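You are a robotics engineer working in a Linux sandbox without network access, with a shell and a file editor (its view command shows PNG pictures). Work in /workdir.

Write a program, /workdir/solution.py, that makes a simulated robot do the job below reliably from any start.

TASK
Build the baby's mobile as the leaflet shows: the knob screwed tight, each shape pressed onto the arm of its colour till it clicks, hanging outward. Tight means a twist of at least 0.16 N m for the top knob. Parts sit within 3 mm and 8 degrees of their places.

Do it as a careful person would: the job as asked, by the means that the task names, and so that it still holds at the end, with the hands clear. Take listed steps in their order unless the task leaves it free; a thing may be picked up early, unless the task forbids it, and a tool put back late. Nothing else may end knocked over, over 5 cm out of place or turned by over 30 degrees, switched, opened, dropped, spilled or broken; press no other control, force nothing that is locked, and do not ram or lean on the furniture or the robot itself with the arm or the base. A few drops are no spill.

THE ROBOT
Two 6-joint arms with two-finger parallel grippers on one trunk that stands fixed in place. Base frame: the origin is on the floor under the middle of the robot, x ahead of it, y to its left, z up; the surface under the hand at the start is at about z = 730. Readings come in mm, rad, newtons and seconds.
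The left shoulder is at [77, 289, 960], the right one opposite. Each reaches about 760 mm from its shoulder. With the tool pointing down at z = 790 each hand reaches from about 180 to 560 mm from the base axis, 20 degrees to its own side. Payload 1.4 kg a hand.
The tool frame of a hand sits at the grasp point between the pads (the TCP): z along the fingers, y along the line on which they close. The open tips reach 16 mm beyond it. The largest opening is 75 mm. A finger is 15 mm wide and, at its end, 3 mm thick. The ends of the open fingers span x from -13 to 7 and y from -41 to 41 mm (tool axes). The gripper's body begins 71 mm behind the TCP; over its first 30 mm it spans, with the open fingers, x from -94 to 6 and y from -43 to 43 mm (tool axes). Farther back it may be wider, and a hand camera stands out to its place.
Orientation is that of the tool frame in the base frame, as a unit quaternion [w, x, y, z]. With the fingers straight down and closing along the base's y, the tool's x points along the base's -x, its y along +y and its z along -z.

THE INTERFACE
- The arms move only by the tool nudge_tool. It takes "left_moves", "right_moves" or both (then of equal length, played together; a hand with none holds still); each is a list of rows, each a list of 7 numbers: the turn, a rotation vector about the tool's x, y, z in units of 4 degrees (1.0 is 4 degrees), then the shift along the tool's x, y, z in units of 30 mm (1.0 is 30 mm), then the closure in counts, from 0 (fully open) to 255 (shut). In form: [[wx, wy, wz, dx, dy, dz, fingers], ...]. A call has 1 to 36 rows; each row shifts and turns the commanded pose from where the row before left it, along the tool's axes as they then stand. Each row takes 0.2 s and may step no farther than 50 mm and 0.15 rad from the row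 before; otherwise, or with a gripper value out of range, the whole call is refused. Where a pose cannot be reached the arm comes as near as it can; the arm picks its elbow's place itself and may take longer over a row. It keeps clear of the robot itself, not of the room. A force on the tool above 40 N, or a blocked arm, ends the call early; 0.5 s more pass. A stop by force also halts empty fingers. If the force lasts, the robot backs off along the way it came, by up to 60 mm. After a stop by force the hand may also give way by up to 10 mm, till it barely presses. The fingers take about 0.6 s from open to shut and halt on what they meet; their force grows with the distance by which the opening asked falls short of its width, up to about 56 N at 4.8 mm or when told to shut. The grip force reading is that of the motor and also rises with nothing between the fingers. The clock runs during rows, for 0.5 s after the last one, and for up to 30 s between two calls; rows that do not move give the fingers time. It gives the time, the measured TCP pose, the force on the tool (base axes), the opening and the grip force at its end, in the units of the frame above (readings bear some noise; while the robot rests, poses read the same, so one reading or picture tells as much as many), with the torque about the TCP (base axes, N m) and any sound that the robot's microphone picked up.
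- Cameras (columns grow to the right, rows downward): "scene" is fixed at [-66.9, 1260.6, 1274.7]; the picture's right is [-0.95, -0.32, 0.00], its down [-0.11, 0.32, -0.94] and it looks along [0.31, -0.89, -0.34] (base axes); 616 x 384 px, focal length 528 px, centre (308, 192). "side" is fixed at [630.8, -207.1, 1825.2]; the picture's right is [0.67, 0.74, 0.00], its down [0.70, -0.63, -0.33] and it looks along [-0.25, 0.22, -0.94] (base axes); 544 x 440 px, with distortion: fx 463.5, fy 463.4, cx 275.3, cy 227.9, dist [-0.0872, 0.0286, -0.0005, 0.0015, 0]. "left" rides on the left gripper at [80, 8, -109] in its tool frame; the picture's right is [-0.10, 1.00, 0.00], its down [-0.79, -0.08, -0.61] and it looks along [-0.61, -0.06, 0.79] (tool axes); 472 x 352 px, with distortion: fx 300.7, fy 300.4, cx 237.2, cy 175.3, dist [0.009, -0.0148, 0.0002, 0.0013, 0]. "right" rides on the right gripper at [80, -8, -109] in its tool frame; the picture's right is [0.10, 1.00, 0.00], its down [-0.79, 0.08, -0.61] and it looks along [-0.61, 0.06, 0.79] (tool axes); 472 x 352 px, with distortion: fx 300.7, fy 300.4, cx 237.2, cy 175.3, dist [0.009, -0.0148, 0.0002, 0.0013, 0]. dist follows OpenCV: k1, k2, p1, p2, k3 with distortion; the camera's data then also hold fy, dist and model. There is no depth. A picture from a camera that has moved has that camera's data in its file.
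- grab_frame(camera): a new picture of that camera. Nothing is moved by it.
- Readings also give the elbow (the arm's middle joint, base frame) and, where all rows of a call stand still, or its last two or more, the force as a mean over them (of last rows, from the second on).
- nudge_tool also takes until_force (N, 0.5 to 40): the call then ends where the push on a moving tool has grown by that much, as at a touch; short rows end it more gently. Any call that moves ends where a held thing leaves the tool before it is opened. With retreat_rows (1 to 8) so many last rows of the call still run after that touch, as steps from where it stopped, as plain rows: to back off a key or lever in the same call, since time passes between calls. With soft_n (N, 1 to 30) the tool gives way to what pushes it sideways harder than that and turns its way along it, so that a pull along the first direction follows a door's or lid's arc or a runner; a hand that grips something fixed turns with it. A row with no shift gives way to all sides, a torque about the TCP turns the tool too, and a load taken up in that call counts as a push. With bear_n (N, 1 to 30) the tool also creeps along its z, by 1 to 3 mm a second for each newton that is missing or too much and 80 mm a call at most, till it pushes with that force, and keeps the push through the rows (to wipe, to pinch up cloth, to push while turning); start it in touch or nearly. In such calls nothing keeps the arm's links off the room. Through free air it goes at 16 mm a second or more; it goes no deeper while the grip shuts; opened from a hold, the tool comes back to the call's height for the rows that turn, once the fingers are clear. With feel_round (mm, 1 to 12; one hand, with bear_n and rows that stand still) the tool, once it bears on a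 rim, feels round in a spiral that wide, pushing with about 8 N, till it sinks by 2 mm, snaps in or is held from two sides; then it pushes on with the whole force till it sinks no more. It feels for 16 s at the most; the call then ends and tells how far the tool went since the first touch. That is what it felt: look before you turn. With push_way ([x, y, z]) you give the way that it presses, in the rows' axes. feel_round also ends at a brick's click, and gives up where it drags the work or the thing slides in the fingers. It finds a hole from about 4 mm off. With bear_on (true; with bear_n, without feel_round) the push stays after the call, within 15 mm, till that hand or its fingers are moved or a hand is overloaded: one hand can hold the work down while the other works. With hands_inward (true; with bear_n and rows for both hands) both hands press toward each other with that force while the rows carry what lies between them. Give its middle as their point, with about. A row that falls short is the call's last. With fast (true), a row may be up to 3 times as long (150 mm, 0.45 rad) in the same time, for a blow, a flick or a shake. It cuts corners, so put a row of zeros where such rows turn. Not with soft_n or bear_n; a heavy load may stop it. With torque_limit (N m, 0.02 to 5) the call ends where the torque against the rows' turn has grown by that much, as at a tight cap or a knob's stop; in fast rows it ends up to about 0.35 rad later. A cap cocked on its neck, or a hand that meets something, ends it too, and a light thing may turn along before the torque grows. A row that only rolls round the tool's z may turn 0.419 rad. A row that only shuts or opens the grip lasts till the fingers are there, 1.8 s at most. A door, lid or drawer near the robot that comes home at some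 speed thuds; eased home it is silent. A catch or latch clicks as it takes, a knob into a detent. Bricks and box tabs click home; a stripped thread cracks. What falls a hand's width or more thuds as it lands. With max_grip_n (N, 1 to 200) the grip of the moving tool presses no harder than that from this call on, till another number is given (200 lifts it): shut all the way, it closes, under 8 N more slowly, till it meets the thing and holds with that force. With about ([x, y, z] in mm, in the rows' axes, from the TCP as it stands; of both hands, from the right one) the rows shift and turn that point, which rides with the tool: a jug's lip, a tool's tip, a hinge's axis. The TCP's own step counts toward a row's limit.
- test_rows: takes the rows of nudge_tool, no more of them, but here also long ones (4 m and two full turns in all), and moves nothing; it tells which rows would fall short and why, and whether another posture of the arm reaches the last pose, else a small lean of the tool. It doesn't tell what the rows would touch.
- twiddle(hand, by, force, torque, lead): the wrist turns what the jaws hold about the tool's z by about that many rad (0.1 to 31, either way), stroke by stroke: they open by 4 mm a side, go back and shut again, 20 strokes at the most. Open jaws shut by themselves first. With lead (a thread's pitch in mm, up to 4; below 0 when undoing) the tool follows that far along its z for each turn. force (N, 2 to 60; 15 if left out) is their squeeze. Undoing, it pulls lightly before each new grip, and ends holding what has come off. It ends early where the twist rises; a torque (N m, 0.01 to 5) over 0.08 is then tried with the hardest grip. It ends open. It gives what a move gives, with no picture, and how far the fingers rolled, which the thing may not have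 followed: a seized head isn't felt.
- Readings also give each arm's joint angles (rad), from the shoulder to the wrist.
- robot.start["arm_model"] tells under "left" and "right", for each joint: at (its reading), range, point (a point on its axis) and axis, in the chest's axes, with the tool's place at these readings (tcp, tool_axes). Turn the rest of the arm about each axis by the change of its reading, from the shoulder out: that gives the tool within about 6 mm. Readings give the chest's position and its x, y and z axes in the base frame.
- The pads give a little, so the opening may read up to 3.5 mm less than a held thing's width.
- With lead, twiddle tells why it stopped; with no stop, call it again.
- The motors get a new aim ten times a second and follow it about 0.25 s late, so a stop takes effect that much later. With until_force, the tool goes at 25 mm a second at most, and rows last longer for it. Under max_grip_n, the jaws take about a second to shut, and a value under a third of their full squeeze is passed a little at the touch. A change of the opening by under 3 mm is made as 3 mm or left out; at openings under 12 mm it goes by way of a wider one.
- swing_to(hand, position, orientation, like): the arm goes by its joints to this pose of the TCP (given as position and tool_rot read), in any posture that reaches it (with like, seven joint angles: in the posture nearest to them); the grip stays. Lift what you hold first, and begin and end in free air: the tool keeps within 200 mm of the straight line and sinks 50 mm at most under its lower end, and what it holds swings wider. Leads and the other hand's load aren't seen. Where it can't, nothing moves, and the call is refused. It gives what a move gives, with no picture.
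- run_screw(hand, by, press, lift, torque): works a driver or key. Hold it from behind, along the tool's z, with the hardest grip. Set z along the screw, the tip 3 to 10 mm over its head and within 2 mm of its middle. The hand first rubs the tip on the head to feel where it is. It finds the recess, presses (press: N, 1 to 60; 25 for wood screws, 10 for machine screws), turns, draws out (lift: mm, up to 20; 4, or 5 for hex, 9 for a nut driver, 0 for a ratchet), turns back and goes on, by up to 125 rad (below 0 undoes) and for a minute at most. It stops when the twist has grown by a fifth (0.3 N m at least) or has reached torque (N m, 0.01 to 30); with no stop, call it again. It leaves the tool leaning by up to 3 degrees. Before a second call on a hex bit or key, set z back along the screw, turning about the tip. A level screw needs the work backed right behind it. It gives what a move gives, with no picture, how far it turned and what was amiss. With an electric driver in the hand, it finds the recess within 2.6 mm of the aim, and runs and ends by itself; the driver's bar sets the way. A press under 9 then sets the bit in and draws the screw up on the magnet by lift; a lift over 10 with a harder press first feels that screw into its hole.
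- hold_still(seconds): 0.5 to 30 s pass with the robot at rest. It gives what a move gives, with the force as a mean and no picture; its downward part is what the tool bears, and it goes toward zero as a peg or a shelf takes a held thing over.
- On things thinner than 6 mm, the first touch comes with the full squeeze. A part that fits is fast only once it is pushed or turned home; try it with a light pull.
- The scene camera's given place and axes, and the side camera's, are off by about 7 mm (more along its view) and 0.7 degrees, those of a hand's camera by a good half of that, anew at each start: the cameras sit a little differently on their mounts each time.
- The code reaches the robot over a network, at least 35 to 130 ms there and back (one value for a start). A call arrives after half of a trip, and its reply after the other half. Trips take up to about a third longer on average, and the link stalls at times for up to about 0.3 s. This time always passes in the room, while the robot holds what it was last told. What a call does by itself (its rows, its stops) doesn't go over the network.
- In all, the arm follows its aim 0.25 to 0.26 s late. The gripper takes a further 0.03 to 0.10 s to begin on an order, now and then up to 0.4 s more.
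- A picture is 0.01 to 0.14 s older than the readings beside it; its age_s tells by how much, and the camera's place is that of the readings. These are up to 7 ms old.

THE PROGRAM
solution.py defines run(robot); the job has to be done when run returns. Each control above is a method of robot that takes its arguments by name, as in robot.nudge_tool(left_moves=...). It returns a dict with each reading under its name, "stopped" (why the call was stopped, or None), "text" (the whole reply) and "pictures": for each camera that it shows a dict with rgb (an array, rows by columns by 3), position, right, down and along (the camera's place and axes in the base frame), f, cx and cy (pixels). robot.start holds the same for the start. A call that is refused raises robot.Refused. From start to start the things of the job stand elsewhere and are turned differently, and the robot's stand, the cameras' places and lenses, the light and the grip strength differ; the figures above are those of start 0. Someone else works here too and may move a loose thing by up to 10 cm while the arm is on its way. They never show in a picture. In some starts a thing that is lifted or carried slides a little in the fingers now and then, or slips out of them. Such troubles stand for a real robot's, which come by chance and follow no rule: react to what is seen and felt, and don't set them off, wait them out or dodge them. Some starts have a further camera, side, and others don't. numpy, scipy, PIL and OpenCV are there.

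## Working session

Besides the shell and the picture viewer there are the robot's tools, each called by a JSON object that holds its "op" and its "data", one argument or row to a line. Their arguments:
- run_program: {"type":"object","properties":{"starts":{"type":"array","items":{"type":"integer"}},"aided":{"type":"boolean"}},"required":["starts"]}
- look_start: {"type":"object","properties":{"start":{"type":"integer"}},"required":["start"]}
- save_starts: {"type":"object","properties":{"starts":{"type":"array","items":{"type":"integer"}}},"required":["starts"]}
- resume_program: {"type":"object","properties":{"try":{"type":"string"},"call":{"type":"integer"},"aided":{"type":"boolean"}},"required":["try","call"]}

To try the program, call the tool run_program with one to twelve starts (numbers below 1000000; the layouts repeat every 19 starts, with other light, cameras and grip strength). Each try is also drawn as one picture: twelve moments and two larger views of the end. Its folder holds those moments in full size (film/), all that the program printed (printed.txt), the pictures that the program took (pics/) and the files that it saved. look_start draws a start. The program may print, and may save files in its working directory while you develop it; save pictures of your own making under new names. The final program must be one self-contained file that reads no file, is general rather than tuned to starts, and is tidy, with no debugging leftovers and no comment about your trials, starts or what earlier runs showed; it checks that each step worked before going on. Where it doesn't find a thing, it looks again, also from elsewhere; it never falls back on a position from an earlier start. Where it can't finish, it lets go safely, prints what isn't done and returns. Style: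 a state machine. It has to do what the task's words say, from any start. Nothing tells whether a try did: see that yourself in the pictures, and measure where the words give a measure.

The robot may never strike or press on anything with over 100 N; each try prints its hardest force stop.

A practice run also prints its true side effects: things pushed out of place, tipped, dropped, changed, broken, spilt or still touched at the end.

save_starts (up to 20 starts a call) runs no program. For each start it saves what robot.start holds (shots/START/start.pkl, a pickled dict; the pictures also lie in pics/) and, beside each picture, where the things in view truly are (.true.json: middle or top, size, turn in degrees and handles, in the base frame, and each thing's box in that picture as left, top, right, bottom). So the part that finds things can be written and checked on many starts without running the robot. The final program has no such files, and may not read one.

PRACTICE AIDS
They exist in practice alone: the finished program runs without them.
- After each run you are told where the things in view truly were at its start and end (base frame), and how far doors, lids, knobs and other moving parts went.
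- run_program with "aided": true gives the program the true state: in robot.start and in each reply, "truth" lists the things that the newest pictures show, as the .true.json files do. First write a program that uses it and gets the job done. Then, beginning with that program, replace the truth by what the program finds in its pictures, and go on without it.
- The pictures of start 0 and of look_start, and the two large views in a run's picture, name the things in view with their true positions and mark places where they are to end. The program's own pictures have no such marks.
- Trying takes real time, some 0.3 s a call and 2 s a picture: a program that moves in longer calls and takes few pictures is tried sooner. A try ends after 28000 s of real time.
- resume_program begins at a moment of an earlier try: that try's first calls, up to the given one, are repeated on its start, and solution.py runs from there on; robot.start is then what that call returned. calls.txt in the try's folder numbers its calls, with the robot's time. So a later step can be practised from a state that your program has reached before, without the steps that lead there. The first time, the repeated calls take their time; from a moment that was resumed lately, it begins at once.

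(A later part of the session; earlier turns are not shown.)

```bash
cd /workdir; cat src/g_move.py; cat dev/wrap.py; cat mk.py
```

```text
# ---------------------------------------------------------------------------------------------------------------------
# Moving

# How far each joint trails its command while it moves, and how far it stands off it on average.
LAG = np.array([1.0, 4.0, 2.0, 9.0, 10.0, 12.0]) / 1000
DROOP = np.array([0.0, 0.0, -4.0, 0.0, 0.0, 0.0]) / 1000
MOST_DROOP = np.array([8, 22, 22, 40, 40, 30]) / 1000
STIFFNESS = np.array([300.0, 300.0, 300.0, 24.0, 24.0, 10.0])  # N m for each rad
SHAKE = np.array([2, 8, -8, -25, 25, 25]) / 1000
ROW_GRAIN = np.array([0.1] * 3 + [0.01 * DEGREE] * 3)  # the robot rounds each row to this
VIEW_RISE = -17  # degrees by which a camera looks past its target, so that the fingers don't hide it
PARKED = np.array([-0.35, -0.1, 1.65, 1.5, np.pi / 2, 0])


class Setback(Exception):
    """A step has gone wrong, and the state machine has to take stock."""


class Cell:
    """The robot's two hands and what they know of the world."""

    def __init__(self, robot):
        self.robot, self.world, self.clicked = robot, World(), False
        self.take(robot.start)
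        self.hands = {side: Hand(self, side) for side in SIDES}

    def listen(self, reply):
        self.clicked |= any(word in str(reply.get("heard")) for word in ("snap", "click"))
        return reply

    def take(self, reply):
        self.reply = self.listen(reply)
        for side in SIDES:
            self.world.read(side, arm_joints(side, self.read_pose(side)), max(0.0, reply[side + "_opening"]))

    def read_pose(self, side):
        w, x, y, z = self.reply[side + "_tool_rot"]
        return frame(self.reply[side + "_position"], Rotation.from_quat([x, y, z, w]).as_matrix())


class Hand:
    def __init__(self, cell, side):
        self.cell, self.world, self.side = cell, cell.world, side
        self.command, self.closure, self.heading, self.droop = cell.read_pose(side), 0, np.zeros(6), DROOP
        self.astray = False

    @property
    def other(self):
        return self.cell.hands[OTHER[self.side]]

    @property
    def pose(self):
        return self.world.pose(self.side)

    @property
    def joints(self):
        return self.world.joints[self.side]

    @property
    def opening(self):
        return self.world.opening[self.side]

    @property
    def force(self):
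        reply = self.cell.reply
        return np.array(reply.get(self.side + "_mean force", reply[self.side + "_force"]), float)

    @property
    def torque(self):
        return np.array(self.cell.reply[self.side + "_wrist_torque"], float)

    def command_for(self, joints):
        return tool_pose(self.side, np.clip(joints, LOWEST - 0.02, HIGHEST + 0.02))

    def play(self, poses, pace=45.0, rest=1, **options):
        """Sends the command straight from pose to pose, by some mm a row at most, and lets it rest for some rows."""
        command, rows = self.command, []
        for pose in poses or [command]:
            change, start = between(command, pose), command
            count = int(max(norm(change[:3]), 320 * norm(change[3:])) / pace) + 1
            for k in range(1, count + 1):
                step = (between(command, start @ untwist(change * k / count)) / ROW_GRAIN).round() * ROW_GRAIN
                rows.append([*(step[3:] / (4 * DEGREE)).tolist(), *(step[:3] / 30).tolist(), self.closure])
                command = command @ untwist(step)
        rows += [[0] * 6 + [self.closure]] * rest
        for first in range(0, len(rows), 36):
            reply = self.cell.robot.nudge_tool(**{self.side + "_moves": rows[first:first + 36]}, **options)
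            self.cell.take(reply)
            trouble = reply["stopped"] or next((reply[key] for key in reply if "out of reach" in key), None)
            if trouble:
                self.command, self.astray = self.cell.read_pose(self.side), True
                raise Setback(f"the {self.side} hand was stopped: {trouble}")
        self.command = command

    def resync(self):
        """After a call that has moved the command by an unknown amount, sets it anew to where the hand is."""
        self.droop, self.astray = DROOP, False
        self.command = tool_pose(self.side, np.clip(self.joints + DROOP, LOWEST + 0.02, HIGHEST - 0.02))
        x, y, z, w = Rotation.from_matrix(self.command[:3, :3]).as_quat().tolist()
        self.cell.take(self.cell.robot.swing_to(hand=self.side, position=self.command[:3, 3].tolist(), orientation=[w, x, y, z],
                                                like=self.cell.reply[self.side + "_joint angles"]))

    def aim(self, joints, coming_from):
        """The command with which the joints come to rest at these readings."""
        self.heading = np.where(np.abs(joints - coming_from) > LAG / 2, np.sign(joints - coming_from), self.heading)
        return joints + self.droop + 0.8 * LAG * self.heading

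    def learn(self, gain=0.5):
        """After a move through free air, notes how far the joints stand off their command."""
        offset = arm_joints(self.side, self.command) - self.joints - 0.8 * LAG * self.heading
        self.droop = np.clip(self.droop + gain * (offset - self.droop), -MOST_DROOP, MOST_DROOP)

    def reach(self, pose):
        joints = self.world.joints_for(self.side, pose)
        if leeway(joints) < -0.03:
            raise Setback(f"out of the {self.side} hand's reach")
        return joints

    def make_room(self, joints, gap=90):
        """Parks the other hand, if it is empty and this one would come near it at these readings."""
        if not self.world.children(self.other.side) and arms_gap(self.world, self.world.joints | {self.side: joints}) < gap:
            self.other.travel(PARKED, polite=True)

    def travel(self, joints, margin=14.0, polite=False):
        """Goes to these joint readings by a route that keeps clear of everything; if polite, the other hand stays."""
        if not polite:
            self.make_room(joints)
        path = Obstacles(self.world, self.side).route(self.joints, joints, self.opening, margin)
        if path is None and not polite and not self.world.children(self.other.side):
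            self.other.travel(PARKED, polite=True)
            path = Obstacles(self.world, self.side).route(self.joints, joints, self.opening, margin / 2)
        if path is None:
            raise Setback(f"no way for the {self.side} hand")
        path = [arm_joints(self.side, self.command)] + path[1:-1] + [self.aim(joints, path[-2])]
        pace = 60 if self.world.children(self.side) else 85
        poses = []
        for start, end in zip(path, path[1:]):
            parts = np.linspace(0, 1, int(max(2, LEVERS @ np.abs(end - start) / pace)) + 1)[1:]
            eased = 0.5 * parts + 0.25 * (1 - np.cos(np.pi * parts))
            poses += [self.command_for(start + (end - start) * part) for part in eased]
        self.play(poses, rest=2)
        self.learn()

    def line(self, pose, pace=12.0, free=True):
        """Goes straight to a true pose; free tells that nothing will be touched there."""
        self.play([self.command_for(self.aim(self.reach(pose), self.joints))], pace)
        if free:
            self.learn()

    def give(self, joints, force, point=(0, 0, 0)):
        """How far the joints give way when the tool pushes with a force at a point of its frame."""
        points, axes, tool = self.world.chain(self.side, joints)
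        return np.cross(axes, carried(tool, np.asarray(point, float)) - points) @ force / 1000 / STIFFNESS

    def push(self, pose, force, point, pace=3.0):
        """Gives the command with which the tool, held up at this true pose, pushes with a force at one of its points."""
        joints = self.reach(pose)
        self.heading = np.zeros(6)
        self.play([self.command_for(joints + self.droop + self.give(joints, force, point))], pace, rest=2)

    def sweep(self, poses, force=np.zeros(3), fast=False):
        """Goes through some true poses without a stop, pushing with a force."""
        path = [self.joints] + [self.reach(pose) for pose in poses]
        commands = [self.command_for(self.aim(end, start) + self.give(end, force)) for start, end in zip(path, path[1:])]
        self.play(commands, 135 if fast else 45, rest=2, fast=fast)

    def miss(self, pose, point):
        """How far a point of the tool frame is from where a true pose has it."""
        return carried(pose, np.asarray(point, float)) - carried(self.pose, np.asarray(point, float))

    def settle(self, pose, point, within, tries):
        """Shakes the joints free of their friction and corrects the command, till a point of the tool is in place."""
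        self.heading = np.zeros(6)
        for attempt in range(tries):
            joints = self.reach(pose) + self.droop
            self.play([self.command_for(joints + SHAKE * (-1) ** k * (1 - k / 8)) for k in range(9)], rest=0)
            if self.force[2] > 12:
                raise Setback(f"the {self.side} hand rests on something")
            self.learn(0.4 if attempt else 0.7)
            log('   settle', self.miss(pose, point))
            if norm(self.miss(pose, point) * (1, 1, 0.4)) < within:
                break

    def shove(self, way, point):
        """Shifts a point of the tool frame by the first three joints alone, as the wrist's friction would lead it astray."""
        points, axes, tool = self.world.chain(self.side, self.joints)
        change = np.linalg.solve(np.cross(axes[:3], carried(tool, point) - points[:3]).T, way)
        self.play([self.command_for(arm_joints(self.side, self.command) + np.append(change, np.zeros(3)))])

    def withdraw(self):
        """If the hand is close to something, takes a load up, or empty fingers back, by the way that frees it best."""
        obstacles, start, back = Obstacles(self.world, self.side), self.pose, -self.pose[:3, 2]

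        def gaps(way):
            joints = self.world.joints_for(self.side, frame(way) @ start)
            return obstacles.gaps(joints, self.opening).clip(None, 14) if leeway(joints) > 0 else np.full(4, -FAR)

        now = obstacles.gaps(self.joints, self.opening).clip(None, 14)
        directions = (UP, unit(3 * UP + back)) if self.world.children(self.side) else (back, UP, unit(back + UP))
        ways = [length * direction for direction in directions for length in (45, 30, 20)]
        ways = [way for way in ways if all((gaps(part * way) > np.minimum(now, 3) - 1)[:3].all() for part in (0.3, 0.65, 1))]
        if ways and now.min() < 14:
            self.line(frame(max(ways, key=lambda way: gaps(way).sum().round())) @ start, 6)

    def open(self, opening=FULL_OPENING):
        closure = int(np.clip(round(255 * (1 - opening / FULL_OPENING)), 0, 255))
        if closure != self.closure:
            self.closure = closure
            self.play([])

    def grip(self, newtons=200):
        self.closure = 255
        self.play([], rest=4, max_grip_n=newtons)

    def sight(self):
        reply = self.cell.listen(self.cell.robot.grab_frame(camera=self.side))
        return Sight(self.world, self.side, reply["pictures"][self.side])

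    def look(self):
        sight = self.sight()
        sight.study()
        return sight

    def vantage(self, targets, distances, direction=UP, within=60, avoid=(), through=(), others=()):
        """Joint readings from which the camera has a clear view of some points, or None.

        The view comes from near one direction and across those to avoid. The things named in through may be in its way.
        The arm stays well away from the other one, as it stands and at the readings in others.
        """
        world, targets = self.world, np.atleast_2d(targets)
        ways = RANDOM.normal(size=(40000, 3))
        ways /= norm(ways, axis=1, keepdims=True)
        ways = ways[ways @ unit(direction) > np.cos(within * DEGREE)][:6000]
        rolls = np.cross(ways, RANDOM.normal(size=ways.shape))
        rolls /= norm(rolls, axis=1, keepdims=True)
        lengths = RANDOM.uniform(*distances, len(ways))
        eyes = np.tile(np.eye(4), (len(ways), 1, 1))
        eyes[:, :3] = np.stack([rolls, np.cross(rolls, ways), -ways, targets.mean(0) + ways * lengths[:, None]], 2)
        tools = eyes @ spin(AHEAD, VIEW_RISE) @ inverse(world.value[self.side, "camera"])
        joints = world.rough_joints(self.side, tools)
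        cost = (posture_cost(joints) + np.abs(np.nan_to_num(joints) - self.joints) @ LEVERS / 1500
                + 1.5 * lengths / distances[0] + np.arccos(ways @ unit(direction)) / (within * DEGREE))
        for way in avoid:
            cost += 4 * np.maximum(0, np.abs(ways @ unit(way)) - 0.35)
        obstacles, screens = Obstacles(world, self.side), Obstacles(world, self.side, dict.fromkeys(through))
        order = np.argsort(cost)[:np.isfinite(cost).sum()]
        order = order[obstacles.roomy(tools[order])]
        for k in order[:400]:
            lines = np.linspace(targets, eyes[k, :3, 3], 40)[3:-4].reshape(-1, 3)
            if screens.tree.query(lines, distance_upper_bound=8)[0].min() > 7 and screens.off_fixed(lines).min() > 5:
                gap = min(arms_gap(world, {self.side: joints[k], self.other.side: each}) for each in (self.other.joints, *others))
                if gap > 50 and obstacles.spare(joints[k], self.opening, np.array([20, 20, 22, 20])) > 0:
                    return world.joints_for(self.side, tools[k])
        return None


# ======================================================= development wrapper (not part of the final program)
import base64, io, pickle, time, zlib, traceback, enum
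np.set_printoptions(precision=2, suppress=True, linewidth=200)
TRUE={'foot':'weighted foot','mast':'mobile mast','disc':'hub disc','knob':'top knob','board':'green project board','leaflet':'baby mobile leaflet'}
TRUE.update({n:n.replace('/',' and ') for n in ARMS});TRUE.update({n:f'{c} hanging {n}' for n,c in SHAPES.items()})
class _P(pickle.Pickler):
    def persistent_id(self,o):
        if isinstance(o,type) and globals().get(o.__name__) is o: return ('cls',o.__name__)
        if isinstance(o,enum.Enum): return ('enum',type(o).__name__,o.name)
        if isinstance(o,Dev): return ('robot',)
        return None
class _U(pickle.Unpickler):
    def persistent_load(self,p):
        return globals()[p[1]] if p[0]=='cls' else globals()[p[1]][p[2]] if p[0]=='enum' else globals().get('DEV')
def dumps(o):
    f=io.BytesIO();_P(f,4).dump(o);return zlib.compress(f.getvalue(),1)
def loads(b): return _U(io.BytesIO(zlib.decompress(b))).load()
def mstr(m): return 'None' if m is None else 's%.2f f%.2f c%.2f x%.0f L%.0f sh%.2f'%m[3:9]
class Dev:
    def __init__(self,robot,n=0):
        self.r,self.n,self.start,self.Refused=robot,n,robot.start,robot.Refused
        self.lines=[];self.pics=open('pics.pkl','wb');self.calls=[];self.truth={};self.t0=time.time();self.clock=0;self.job=None
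    def __getattr__(self,name):
        f=getattr(self.r,name)
        def call(**kw):
            self.n+=1
            try: o=f(**kw)
            except self.Refused as e:
                log('REFUSED',name,e);raise
            self.clock=o.get('clock',self.clock)
            for t in o.get('truth') or []: self.truth[t['name']]=t
            self.calls.append((self.n,name,kw,{k:v for k,v in o.items() if k!='pictures'}))
            extra=[l for l in o.get('text','').split('\n') if not l.startswith(('left','right','clock','chest','truth','stops so far'))]
            extra+=[f'{k}: {o[k]}' for k in o if k.startswith(('left ','right ')) and 'allow a turn' not in k]
            if name!='grab_frame' and any(extra): log('  ',name,' | '.join(extra)[:400])
            return o
        return call
def log(*a):
    DEV.lines.append(f'[{DEV.n} {DEV.clock:.0f}s] '+' '.join(str(x) for x in a))
def say(*a):
    log(*a);_print(DEV.lines[-1])
_print=print
def errors(w,names=None):
    T=DEV.truth
    if TRUE['board'] not in T or 'board' not in w: return ''
    B=T[TRUE['board']];G=frame((*B['centre'][:2],739),UP*B['yaw']*DEGREE)@inverse(w.pose('board'))
    return '; '.join(f"{n} {(carried(G@w.pose(n),MODELS[n].middle)-T[TRUE[n]]['centre']).round().astype(int)}" for n in names or w.things() if n in w and TRUE[n] in T and n!='board')
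_sight_init=Sight.__init__
def _init(self,world,side,shot):
    self.number=DEV.n
    pickle.dump((DEV.n,side,dumps(world),{k:v for k,v in shot.items() if k!='rgb'},cv2.imencode('.png',np.asarray(shot['rgb']))[1],dict(DEV.truth)),DEV.pics);DEV.pics.flush()
    _sight_init(self,world,side,shot)
_study=Sight.study
def _st(self,*a,**k):
    had=set(self.world.things());t=time.process_time();_study(self,*a,**k);now=set(self.world.things())
    log(f'look#{self.number}',self.side,'%.1fs'%(time.process_time()-t),' '.join(f"{n.split('/')[0]}:{m.support:.2f}/{m.surprise:.0f}" for n,m in self.matches.items()),
        *[f'| MISS {n} {mstr(m)}' for n,m in self.missed.items()],*[f'| FOUND {n}' for n in now-had],*[f'| FORGOT {n}' for n in had-now])
def full(n):
    t=DEV.truth.get(TRUE[n]);return t and (n[:6],[int(x) for x in t['centre']],t['yaw'],t['tilt'])
def run(robot):
    global DEV,print
    print=say
    Sight.__init__=_init;Sight.study=_st
    DEV=Dev(robot);cks={}
    try:
        if RESUME and robot.start['clock']>1:
            js=[(n,loads(base64.b64decode(b))) for n,b in RESUME]
            DEV.n,job=min(js,key=lambda e:sum(norm(np.array(e[1].cell.reply[s+'_position'])-robot.start.get(s+'_position',0)) for s in SIDES)+abs(e[1].cell.reply['clock']-robot.start['clock'])/20)
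            job.cell.clicked=False;job.cell.take(robot.start)
        else: job=Job(DEV)
        DEV.job=job
        if 'prelude' in globals(): prelude(job)
        if 'experiment' in globals() and RESUME and not EXP_AT: experiment(job)
        else:
          while job.state is not None:
            if EXP_AT and EXP_AT(job):
                if 'experiment' in globals(): experiment(job)
                break
            log('==',job.state.name,job.part,'real %.0f cpu %.0f'%(time.time()-DEV.t0,time.process_time()),*([] if job.state.name not in ('PICK','LAY') else [job.plan.side,'cost %.1f w %.0f'%(job.plan.cost,job.plan.width),'seat' if job.plan.goal.seat else job.plan.goal.pose[:2,3].round(),'lean %.0f/%.0f'%tuple(np.degrees(np.arccos(-(T@job.plan.grasp)[2,2])) for T in (job.world.pose(job.part),job.plan.goal.pose))]))
            job.step();cks[DEV.n]=dumps(job);open('log.txt','w').write('\n'.join(DEV.lines)+'\n')
            if sum(job.setbacks.values())>STOP_AFTER: break
        cks[DEV.n]=dumps(job)
        log(errors(job.world))
    except Exception as e:
        say(traceback.format_exc()[-900:])
        try: cks[DEV.n]=dumps(job)
        except Exception: pass
    finally:
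        _print('calls',DEV.n,'clock %.0f'%DEV.clock,'real %.0f'%(time.time()-DEV.t0),'cpu %.0f'%time.process_time())
        open('log.txt','w').write('\n'.join(DEV.lines)+'\n');pickle.dump(cks,open('cks.pkl','wb'));pickle.dump(DEV.calls,open('calls.pkl','wb'));DEV.pics.close()
RESUME=[]
EXP_AT=None
STOP_AFTER=5
#!/usr/bin/env python3
"""mk.py [-r RUN CALL]... [exp.py] : builds a development solution.py"""
import sys,glob,pickle,base64
a=sys.argv[1:];s=''.join(open(f).read().rstrip('\n')+'\n\n\n' for f in sorted(glob.glob('src/[a-z]_*.py')))+open('dev/wrap.py').read()
while a and a[0]=='-r':
    run=glob.glob(f'runs/{a[1]}')[0];c=pickle.load(open(run+'/cks.pkl','rb'));n=int(a[2]);n=max(k for k in c if k<=n);a=a[3:]
    s+=f'RESUME.append(({n},{base64.b64encode(c[n])!r}))\n';print('resume',run,n)
for f in a: s+=open(f).read()
open('solution.py','w').write(s);compile(s,'solution.py','exec')
```

```bash
cd /workdir; ./lg 042_start4 | grep -v 'settle\|near grasp\|vantage' | tail -50 | cut -c1-260; cat dev/tk.py; cat dev/show.py; python3 tr.py 4 | cut -c1-200
```

```text
[144 252s] fit [-0.22 -0.88 21.82 -1.62 0.42 -0.29] 1.07 [-3. -2.6 1.5] mast [302.49 44.28] [1.24 1.18]
[145 254s] slid [-0.7 -1.01 0.27 -0.38 -0.08 -0.03] [ 0.4 -0.2 2.6]
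[145 254s] == RELEASE mast real 278 cpu 24
[150 258s] seated [-0.15 -0.12 0.01 0.03 -0.05 -0.17] [-0. -0.02]
[150 258s] == CHOOSE mast real 285 cpu 25
[150 258s] == LOCATE yellow/blue arm real 285 cpu 25
[154 265s] == CHOOSE yellow/blue arm real 293 cpu 26
[154 265s] == PICK disc real 294 cpu 26 right cost 1.3 w 52 seat lean 30/30
[163 282s] at grasp [-0.19 -0.74 -0.37] [-5.4 -3.4 1.3]
[164 284s] gripped 50.8 52
[166 286s] lifted 50.8 [-0.58 0.37 0.11 0.33 0.53 -0.29]
[166 286s] == CARRY disc real 317 cpu 27
[168 292s] == SLIDE_ON disc real 327 cpu 28
[173 301s] fit [-0.46 0.37 58.69 -0.27 -0.55 0.33] 0.17 [ 0. -1.1 -0.8] mast [302.9 44.71] [0.06 0.11]
[180 313s] fit [ 1.53 -0.86 39.24 0.31 0.07 -0.06] 0.17 [ 1. 2.4 -0.3] mast [302.96 44.69] [-0.24 -0.07]
[185 321s] fit [ 0. 0.3 39.49 -0.08 -0.02 0.04] 0.16 [-1.2 -3.2 -2.5] mast [302.94 44.7 ] [-0.15 -0.11]
[186 323s] peck 0 [-0.42 0.19 30.27 0.59 1.02 0.06] [-1.4 -2.2 0.1]
[188 323s] fit [-0.21 0.46 30.51 0.29 0.95 -0.1 ] 0.56 [-1.4 -2.2 0.1] mast [302.97 44.79] [-0.15 -0.15]
[189 325s] slid [-0.76 1. 20.81 0.25 0.24 -0.15] [2.4 4.6 0.6]
[189 325s] == RELEASE disc real 385 cpu 31
[194 329s] seated [-0.09 -0.11 0.18 0.3 0.15 -0.42] [ 0.11 -0.03]
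[194 329s] == CHOOSE disc real 394 cpu 32
[194 329s] == PICK yellow/blue arm real 394 cpu 32 left cost 1.8 w 18 seat lean 11/10
[199 340s] pick (yellow/blue arm): out of the left hand's reach
[199 340s] == RECOVER yellow/blue arm real 405 cpu 32
[202 344s] == CHOOSE yellow/blue arm real 410 cpu 33
[202 344s] == LOCATE yellow/blue arm real 410 cpu 33
[209 352s] == CHOOSE yellow/blue arm real 420 cpu 33
[209 352s] choose (yellow/blue arm): no grasp in reach
[209 352s] == RECOVER yellow/blue arm real 420 cpu 34
[211 354s] == CHOOSE yellow/blue arm real 423 cpu 34
[211 354s] == LOCATE yellow/blue arm real 423 cpu 34
[217 360s] == CHOOSE yellow/blue arm real 431 cpu 34
[217 360s] choose (yellow/blue arm): no grasp in reach
[217 360s] == RECOVER yellow/blue arm real 431 cpu 35
[219 362s] == CHOOSE yellow/blue arm real 434 cpu 35
[219 362s] == LOCATE yellow/blue arm real 434 cpu 35
[225 367s] == CHOOSE yellow/blue arm real 441 cpu 35
[225 367s] choose (yellow/blue arm): no grasp in reach
[225 367s] == RECOVER yellow/blue arm real 442 cpu 36
[227 369s] == CHOOSE yellow/blue arm real 444 cpu 36
[227 369s] == LOCATE yellow/blue arm real 444 cpu 36
[233 374s] == CHOOSE yellow/blue arm real 450 cpu 36
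[233 374s] choose (yellow/blue arm): no grasp in reach
[233 374s] == RECOVER yellow/blue arm real 451 cpu 37
[235 376s] == CHOOSE yellow/blue arm real 453 cpu 37
[235 376s] == LOCATE yellow/blue arm real 453 cpu 37
[241 381s] == CHOOSE yellow/blue arm real 460 cpu 38
[241 381s] choose (yellow/blue arm): no grasp in reach
[241 381s] leaflet [-21 -6 0]; foot [0 0 0]; mast [0 0 0]; disc [0 0 0]; knob [ 0 -2 1]; yellow/blue arm [ 1 0 -3]; pink/teal arm [0 1 1]; orange/purple arm [0 0 0];
# tk.py RUN n[,n] key : trace of the takes in a picture, with the place of key after each
P=pics_of(sys.argv[1]);key=sys.argv[3];_t=Sight.take;_r=Sight.recapture;_f=Sight.find
def take(s,name,m):
    _t(s,name,m);print('   take',name[:8],mstr(m),s.world.pose(key)[:3,3] if key in s.world else None,'cam',s.world.pose(s.camera)[:3,3])
def rec(s,name,k,cov):
    r=_r(s,name,k,cov)
    if r: print('   ^recaptured',name,k,np.sqrt(np.diag(cov))*(1,1,1,57,57,57))
    return r
def fnd(s,name,*a):
    r=_f(s,name,*a)
    if r: print('   ^found',name)
    return r
Sight.take,Sight.recapture,Sight.find=take,rec,fnd
for n in eval(sys.argv[2]+','):
    k=min(k for k in P if k>=n);s=sight_of(P[k]);print(k,s.side,s.world.pose(key)[:3,3],'cam',s.world.pose(s.camera)[:3,3],'age',P[k][3].get('age_s') if isinstance(P[k],tuple) and isinstance(P[k][3],dict) else '');s.study();print('   missed',list(s.missed))
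# show.py RUN cols scale "n1,n2" [crop] [raw|lab] : pictures with the outlines after study
P=pics_of(sys.argv[1]);cols=int(sys.argv[2]);sc=float(sys.argv[3]);ns=list(P) if sys.argv[4]=='all' else [int(x) for x in sys.argv[4].split(',')]
crop=eval(sys.argv[5]) if len(sys.argv)>5 else None;mode=sys.argv[6] if len(sys.argv)>6 else ''
ims=[]
for n in ns:
    s=sight_of(P[min(k for k in P if k>=n)])
    if 'board' in s.world and mode!='raw' and mode!='pre': s.study()
    c=crop
    if isinstance(crop,tuple) and isinstance(crop[0],str):
        u=s.picture.pixels(carried(s.world.relative(s.camera,crop[0]),np.array(crop[2] if len(crop)>2 else MODELS[crop[0]].middle,float)));u=np.clip(u,crop[1],np.array([472,282])-crop[1]).round();c=(*(u-crop[1]),*(u+crop[1]))
    im=overlay(s,sc,crop=c,dots=mode!='raw');cv2.putText(im,f'{n} {s.side}',(4,14),0,.5,(255,255,255),1);ims.append(im)
    if mode=='lab': ims.append(cv2.resize(PAL[s.picture.labels[:282]],None,fx=sc,fy=sc,interpolation=0))
    if mode=='both': ims.append(overlay(s,sc,crop=c,dots=False))
mont(ims,'v/a.png',cols)
start 4 | greboar 417,-14,782 y-92 t0; hubdisc 569,-17,743 y174 t0; mobmast 317,-11,749 y100 t90; oraarm 412,276,748 y88 t0; pinarm 347,278,748 y-92 t0; topknob 576,167,751 y37 t0; weifoot 457,-15,760
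```

```bash
cd /workdir; python3 tr.py 4 | tr ';' '\n' | grep -i 'yel\|board\|gre'; grep 'look#\(19[5-9]\|20[0-9]\)' runs/042_start4/log.txt | cut -c1-250; dev/r.sh dev/tk.py 042_start4 153,199,205 "yellow/blue arm"; dev/r.sh dev/show.py 042_start4 2 1.5 "153,199,205,209" None both
```

```text
start 4 | greboar 417,-14,782 y-92 t0
 yelarm 582,394,748 y-60 t0
 yelstar 417,-333,745 y-167 t73
[197 338s] look#197 left 0.1s yellow:0.96/7 orange:0.88/5
[199 340s] look#199 left 0.2s yellow:0.98/3
[202 344s] look#202 left 0.2s yellow:0.98/8 orange:0.94/3
[205 348s] look#205 left 0.1s yellow:0.84/9 orange:0.97/8
[207 350s] look#207 left 0.1s yellow:0.87/2 orange:0.97/3
[209 352s] look#209 left 0.1s board:0.97/3 yellow:0.93/16 orange:0.89/10
154 left [583.96 391.71 736.66] cam [ 483.36  416.24 1011.39] age 0.089
   take orange/p s0.95 f1.00 c1.00 x1 L201 sh0.24 [584.03 391.79 736.75] cam [ 483.75  416.33 1011.57]
   take yellow/b s0.90 f0.98 c0.94 x7 L532 sh0.73 [583.52 390.56 739.66] cam [ 484.05  416.6  1012.39]
   missed []
199 left [583.18 391.56 737.79] cam [619.86 311.74 900.14] age 0.089
   take yellow/b s0.99 f0.96 c0.94 x3 L603 sh0.60 [583.95 387.82 749.01] cam [619.85 311.56 900.33]
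   ^found yellow/blue arm
   missed []
205 left [581.55 393.85 731.26] cam [ 546.81  354.11 1026.64] age 0.072
   take yellow/b s0.84 f0.98 c0.94 x9 L393 sh0.57 [581.61 393.52 731.72] cam [ 546.15  354.75 1025.71]
   take orange/p s0.97 f0.99 c0.99 x8 L249 sh0.30 [582.17 393.12 732.06] cam [ 546.77  354.28 1025.02]
   missed []
```

View /workdir/v/a.png

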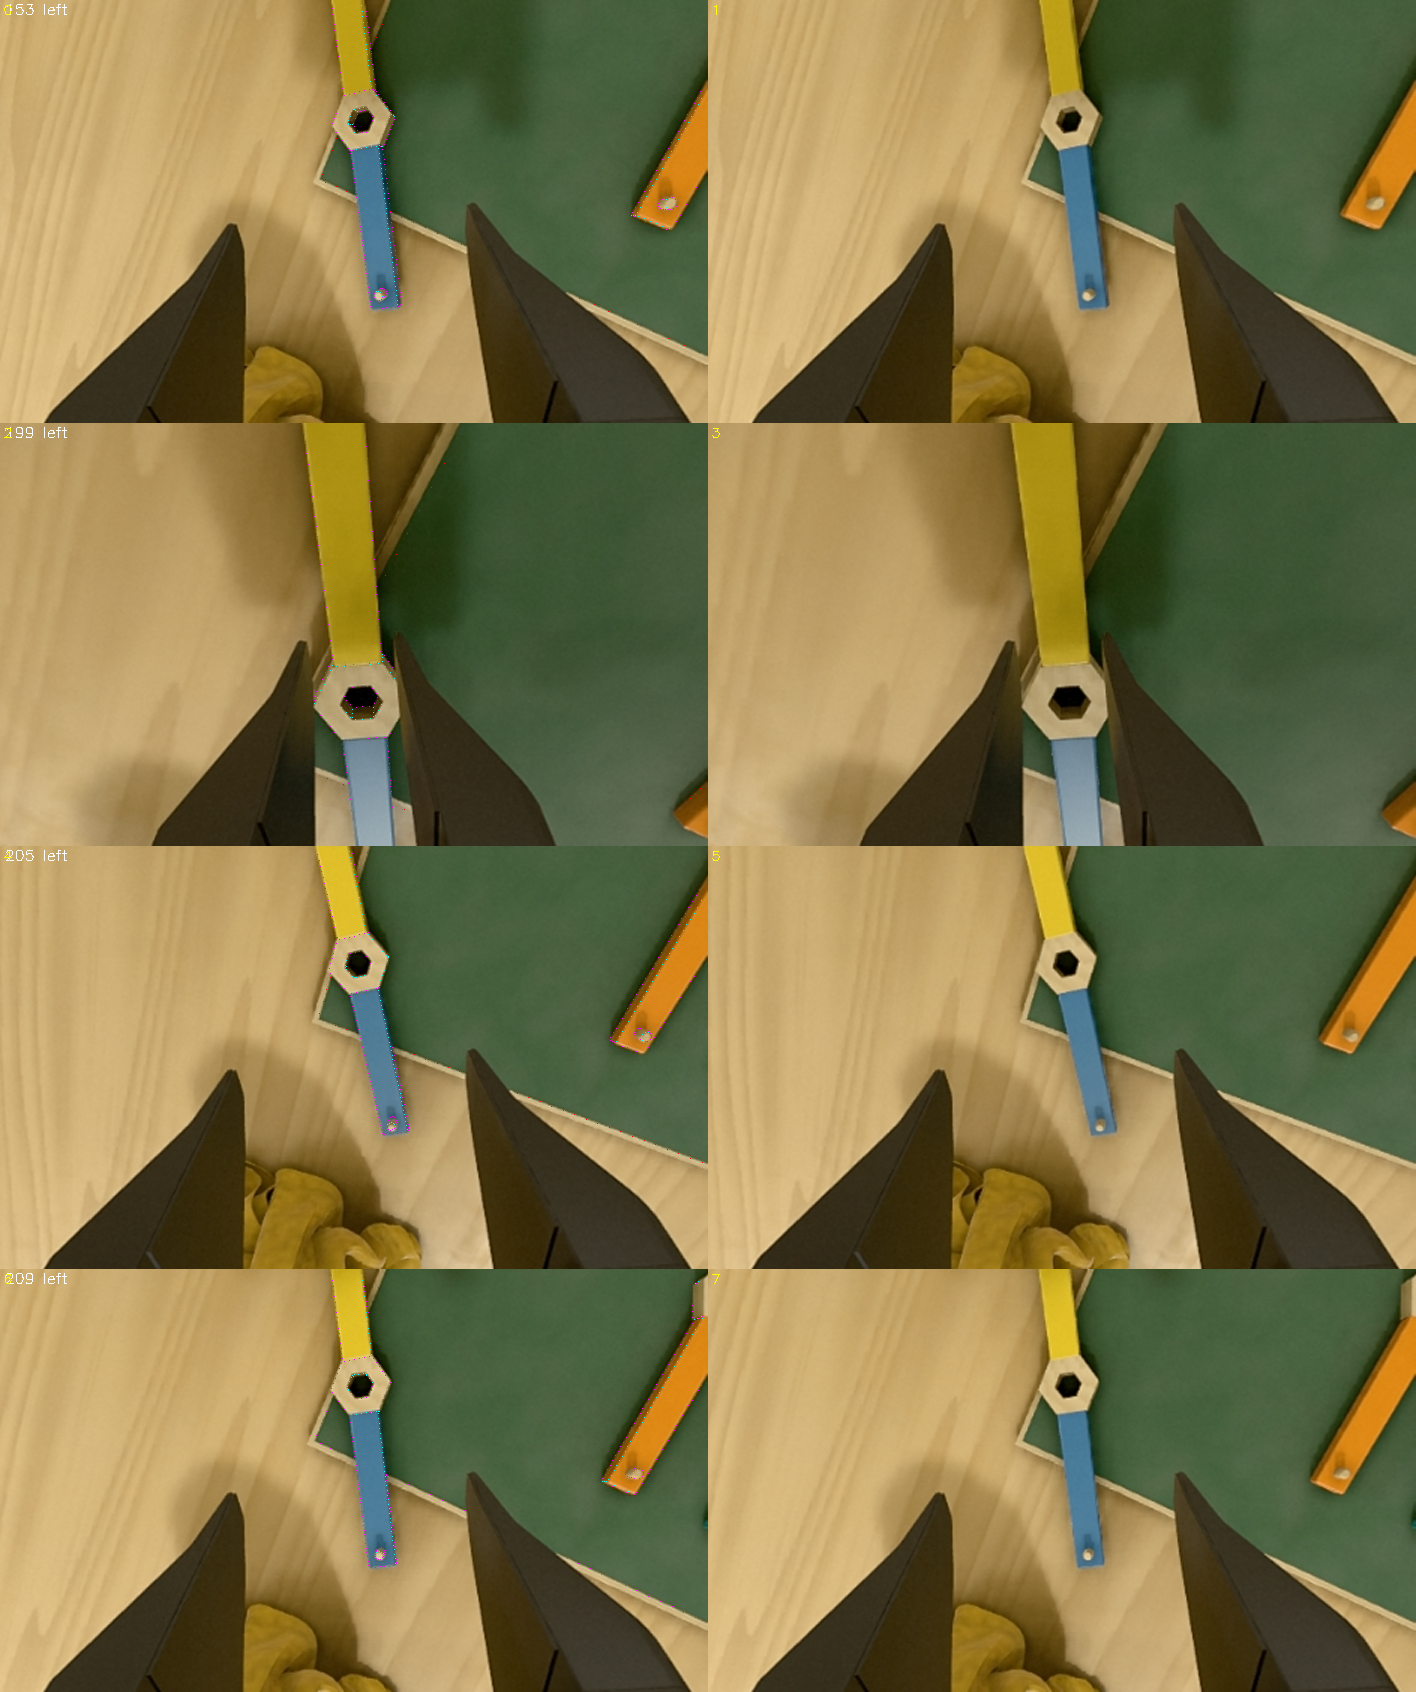

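```bash
cd /workdir; cat > dev/z1.py <<'EOF'
P=pics_of('042_start4');n="yellow/blue arm"
for k in (154,197,199,202):
    s=sight_of(P[k]);w=s.world
    print(k,n in w.sure,w.pose(n)[:3,3],w.pose(n)[2,:3],np.sqrt(np.diag(w.doubt(s.camera,n)))*(1,1,1,57,57,57),w.best_view[n])
    for i in range(2):
        m=s.compare(n);print('   ',mstr(m),between(w.relative(s.camera,n),m.pose)*(1,1,1,57,57,57))
EOF
dev/r.sh dev/z1.py; sed -n 1,110p src/c_mesh.py
```

```text
154 False [583.96 391.71 736.66] [ 0.07 -0.01  1.  ] [1.03 1.05 2.07 1.22 0.85 0.32] 395.3061948484914
    s0.90 f0.98 c0.94 x6 L533 sh0.73 [ 1.36 -2.13  2.24 -0.55 -0.25 -0.2 ]
    s0.90 f0.98 c0.94 x6 L533 sh0.73 [ 1.36 -2.13  2.24 -0.55 -0.25 -0.2 ]
197 True [583.62 391.41 737.59] [ 0.01 -0.    1.  ] [0.85 0.87 0.98 0.62 0.25 0.2 ] 478.4985471784411
    s0.96 f0.95 c0.95 x7 L644 sh0.62 [-1.26  0.45  0.92 -0.04  0.17  0.39]
    s0.96 f0.95 c0.95 x7 L644 sh0.62 [-1.26  0.45  0.92 -0.04  0.17  0.39]
199 True [583.18 391.56 737.79] [ 0.01 -0.01  1.  ] [0.44 0.39 0.65 0.49 0.22 0.1 ] 616.529226969835
    s0.99 f0.99 c0.95 x56 L573 sh0.49 [ 2.36 -1.13 -1.17  0.23  0.03 -0.1 ]
    s0.99 f0.99 c0.95 x56 L573 sh0.49 [ 2.36 -1.13 -1.17  0.23  0.03 -0.1 ]
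202 False [583.93 387.84 749.02] [ 0.01  0.   -1.  ] [0.57 0.49 0.7  0.46 0.4  0.11] 606.0059060349625
    s0.94 f0.96 c0.95 x50 L641 sh0.78 [-2.99 -1.77 -0.48  0.18 -0.38 -0.12]
    s0.94 f0.96 c0.95 x50 L641 sh0.78 [-2.99 -1.77 -0.48  0.18 -0.38 -0.12]
# ---------------------------------------------------------------------------------------------------------------------
# Meshes: a solid is a pair (vertices, triangles)


def ring(count, z, radius=None, flats=None):
    """Points round the z axis: on a circle, or on a hexagon with a flat toward +x."""
    angle = np.arange(count) * 2 * np.pi / count + np.pi / 6
    if flats is None:
        radius = radius / np.sqrt(np.cos(np.pi / count))
    else:
        radius = flats / 2 / np.cos((angle + np.pi / 6) % (np.pi / 3) - np.pi / 6)
    return np.stack([radius * np.cos(angle), radius * np.sin(angle), np.full(count, float(z))], 1)


def triangulate(points):
    """Ear clipping of a counter-clockwise polygon."""
    def area(a, b, c):
        return (b[0] - a[0]) * (c[1] - a[1]) - (b[1] - a[1]) * (c[0] - a[0])

    points, left, out = np.asarray(points).tolist(), list(range(len(points))), []
    while len(left) > 2:
        for k in range(len(left)):
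            ear = left[k - 2], left[k - 1], left[k]
            a, b, c = (points[i] for i in ear)
            inside = (min(area(a, b, p), area(b, c, p), area(c, a, p)) > -1e-9
                      for p in (points[i] for i in left if i not in ear))
            if area(a, b, c) > 1e-9 and not any(inside):
                break
        out.append(ear)
        del left[k - 1]
    return out


def loft(*rings, hollow=False):
    """A solid through rings of equal length. A hollow one joins the last ring to the first; else both are capped."""
    n, m = len(rings[0]), len(rings)
    faces = []
    for k in range(m if hollow else m - 1):
        for i in range(n):
            a, b, c, d = k * n + i, k * n + (i + 1) % n, (k + 1) % m * n + (i + 1) % n, (k + 1) % m * n + i
            faces += [(a, b, c), (a, c, d)]
    if not hollow:
        faces += [(c, b, a) for a, b, c in triangulate(rings[0][:, :2])]
        faces += [tuple((m - 1) * n + i for i in ear) for ear in triangulate(rings[-1][:, :2])]
    return np.concatenate(rings), np.array(faces)


def prism(outline, z0, z1):
    outline = np.array(outline, float)
    if cv2.contourArea(outline.astype(np.float32), True) < 0:
        outline = outline[::-1]
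    return loft(*(np.column_stack([outline, np.full(len(outline), z)]) for z in (z0, z1)))


def box(x0, x1, y0, y1, z0, z1):
    return prism([(x0, y0), (x1, y0), (x1, y1), (x0, y1)], z0, z1)


def cylinder(radius, z0, z1, count=12):
    return loft(ring(count, z0, radius), ring(count, z1, radius))


def put(pose, solid):
    return carried(pose, solid[0]), solid[1]


class Model:
    """A mesh of (solid, colour) pieces, with samples along its edges and a cloud of points on its surface.

    Beyond round_from, the model's facets stand for a body of revolution, and so tell nothing of its yaw. The slide is
    the twist, and its range, under which most of the outline stays as it is.
    """

    def __init__(self, pieces, spacing=2.5, round_from=np.inf, yaw_period=360, slide=None, reversible=False):
        offsets = np.cumsum([0] + [len(solid[0]) for solid, _ in pieces])
        self.verts = np.concatenate([solid[0] for solid, _ in pieces])
        self.faces = np.concatenate([solid[1] + offset for (solid, _), offset in zip(pieces, offsets)])
        self.colours = np.concatenate([[COLOURS.index(colour)] * len(solid[1]) for solid, colour in pieces])
        self.main_colour = COLOURS.index(pieces[0][1])
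        self.yaw_period, self.slide, self.reversible = yaw_period, slide, reversible
        corners = self.verts[self.faces]
        normals = np.cross(corners[:, 1] - corners[:, 0], corners[:, 2] - corners[:, 0])
        areas = norm(normals, axis=1) / 2
        self.normals = normals / np.maximum(2 * areas[:, None], 1e-9)
        volumes = np.sum(normals * corners[:, 0], 1)
        self.mass_centre = volumes @ corners.sum(1) / (4 * volumes.sum())
        self.middle = (self.verts.min(0) + self.verts.max(0)) / 2
        self.radius = norm(self.verts - self.middle, axis=1).max()
        self.sample_edges(spacing)
        self.round = norm(self.points[:, :2], axis=1) >= round_from
        random = np.random.default_rng(0)
        count = int(min(areas.sum() / 12, 1200))
        self.cloud_faces = random.choice(len(areas), count, p=areas / areas.sum())
        self.cloud = np.einsum("nk,nki->ni", random.dirichlet(np.ones(3), count), corners[self.cloud_faces])
        self.shell = np.concatenate([self.cloud, self.points[self.sharp], self.verts])

    def sample_edges(self, spacing):
        owner = {(face[i - 1], face[i]): k for k, face in enumerate(self.faces.tolist()) for i in range(3)}
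        edges = np.array([(i, j, k, owner[j, i]) for (i, j), k in owner.items() if i < j])
        flatness = np.sum(self.normals[edges[:, 2]] * self.normals[edges[:, 3]], 1)
        edges, flatness = edges[flatness < 0.9999], flatness[flatness < 0.9999]
        along = self.verts[edges[:, 1]] - self.verts[edges[:, 0]]
        length = norm(along, axis=1)
        count = np.maximum(1, np.round(length / spacing)).astype(int)
        index = np.repeat(np.arange(len(edges)), count)
        part = np.concatenate([(np.arange(n) + 0.5) / n for n in count])
        self.points = self.verts[edges[index, 0]] + along[index] * part[:, None]
        self.steps = (along / count[:, None])[index]
        self.sides = edges[index, 2:]
        self.sharp = flatness[index] < 0.8
```

```bash
cd /workdir; python3 - <<'EOF'
exec(open('dev/ed.py').read())
sub(V,'''        for rest in model.rests():
            height = carried(rest, anchor)[2]
            ground = self.world.ground(self.on_plane(patch.mean(0), BOARD_Z + height))[0]
            middle = self.on_plane(patch.mean(0), ground + height)[0]
            lying = frame(-anchor @ rest[:3, :3].T, rest[:3, :3])
            yaws = range(0, model.yaw_period if abs(rest[2, 2]) > 0.99 else 360, 10)
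            tries.append((lies_oddly(name, rest), [frame(middle) @ spin(UP, yaw) @ lying for yaw in yaws]))
''','''        for rest, (ground, margin) in product(model.rests(), ((BOARD_Z, 8), (TABLE_Z, -8))):
            middle = self.on_plane(patch.mean(0), ground + carried(rest, anchor)[2])[0]
            lying = frame(-anchor @ rest[:3, :3].T, rest[:3, :3])
            yaws = range(0, model.yaw_period if abs(rest[2, 2]) > 0.99 else 360, 10)
            poses = np.array([frame(middle) @ spin(UP, yaw) @ lying for yaw in yaws])
            borne = self.world.ground(poses[:, :3] @ np.append(model.mass_centre, 1), margin) == ground
            if borne.any():
                tries.append((lies_oddly(name, rest), poses[borne]))
''')
sub(V,"match.share > 0.6 and match.clean > 0.6:","match.share > (0.8 if odd else 0.6) and match.clean > 0.6:")
sub(V,'''            if not (loose and self.find(name)) and not any(self.recapture(name, *each) for each in self.suspects(name)):
                self.missed[name] = match
''','''            found = loose and match.support < 0.85 and self.find(name)
            if not (found or any(self.recapture(name, *each) for each in self.suspects(name))):
                self.missed[name] = match
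''')
EOF
cat src/a_head.py; grep -n "260" src/f_plan.py
```

```text
"""Builds the table mobile: foot, mast, hub disc, three arms, top knob, six shapes.

The hands' cameras match mesh models of the parts to their pictures. One Kalman filter keeps the parts' poses together
with the errors of both arms, so that every picture also calibrates the arm that took it. A planner chooses grasps and
paths that are free of collisions, and a state machine takes each part from where it lies to its seat and checks it.
Lengths are in mm and angles in rad, unless a name says degrees. A pose is a 4 x 4 matrix.
"""
import copy
from collections import Counter, namedtuple
from enum import Enum, auto
from functools import lru_cache

import cv2
import numpy as np
from scipy.spatial import ConvexHull, cKDTree
from scipy.spatial.transform import Rotation

# ---------------------------------------------------------------------------------------------------------------------
# Poses

AHEAD, LEFT, UP = np.eye(3)
DEGREE = np.pi / 180
norm = np.linalg.norm


def unit(vector):
    return np.asarray(vector, float) / norm(vector)


def frame(position=(0, 0, 0), turn=(0, 0, 0)):
    """The pose with this position and this turn, given as a rotation vector or as a matrix."""
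    pose, turn = np.eye(4), np.array(turn, float)
    pose[:3, :3] = turn if turn.ndim == 2 else cv2.Rodrigues(turn)[0]
    pose[:3, 3] = position
    return pose


def shift(x=0.0, y=0.0, z=0.0):
    return frame((x, y, z))


def spin(axis, degrees):
    return frame(turn=axis * degrees * DEGREE)


def inverse(pose):
    return frame(-pose[:3, 3] @ pose[:3, :3], pose[:3, :3].T)


def carried(pose, points):
    return points @ pose[:3, :3].T + pose[:3, 3]


def twist(pose):
    """Position and rotation vector of a pose, as six numbers."""
    return np.concatenate([pose[:3, 3], Rotation.from_matrix(pose[:3, :3]).as_rotvec()])


def untwist(six):
    return frame(six[:3], six[3:])


def between(start, end):
    return twist(inverse(start) @ end)


def adjoint(pose):
    """Takes a small twist given in the pose's own frame to the frame in which the pose is given."""
    (x, y, z), turn, out = pose[:3, 3], pose[:3, :3], np.zeros((6, 6))
    out[:3, :3] = out[3:, 3:] = turn
    out[:3, 3:] = np.array([[0, -z, y], [z, 0, -x], [-y, x, 0]]) @ turn
    return out


def swing(start, end):
    """The smallest turn that takes one direction to another."""
    start, end = unit(start), unit(end)
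    axis = np.cross(start, end)
    if norm(axis) < 1e-6:
        axis = np.cross(start, np.roll(start, 1) + (0.3, 0.5, 0.7))
    return frame(turn=unit(axis) * np.arccos(np.clip(start @ end, -1, 1)))


def turned(pose, turn, centre=None):
    """The pose after a turn given in the outer frame, about its own origin or about another centre."""
    centre = pose[:3, 3] if centre is None else np.asarray(centre, float)
    return frame(centre) @ turn @ frame(-centre) @ pose


def yaw_of(pose):
    return np.arctan2(pose[1, 0], pose[0, 0]) / DEGREE


def wrapped(degrees):
    return (degrees + 180) % 360 - 180


def spread(across, along, tilt_degrees, yaw_degrees, axis=UP):
    """Covariance of a twist, from its deviations across and along an axis, and in tilt of it and yaw about it."""
    on, cov = np.outer(axis, axis), np.zeros((6, 6))
    cov[:3, :3] = across ** 2 * (np.eye(3) - on) + along ** 2 * on
    cov[3:, 3:] = (tilt_degrees ** 2 * (np.eye(3) - on) + yaw_degrees ** 2 * on) * DEGREE ** 2
    return cov


5:LEVERS = np.array([700, 700, 520, 320, 260, 170])  # how far a joint may move any point of the arm, for each rad
154:        for attempt in range(260):
```

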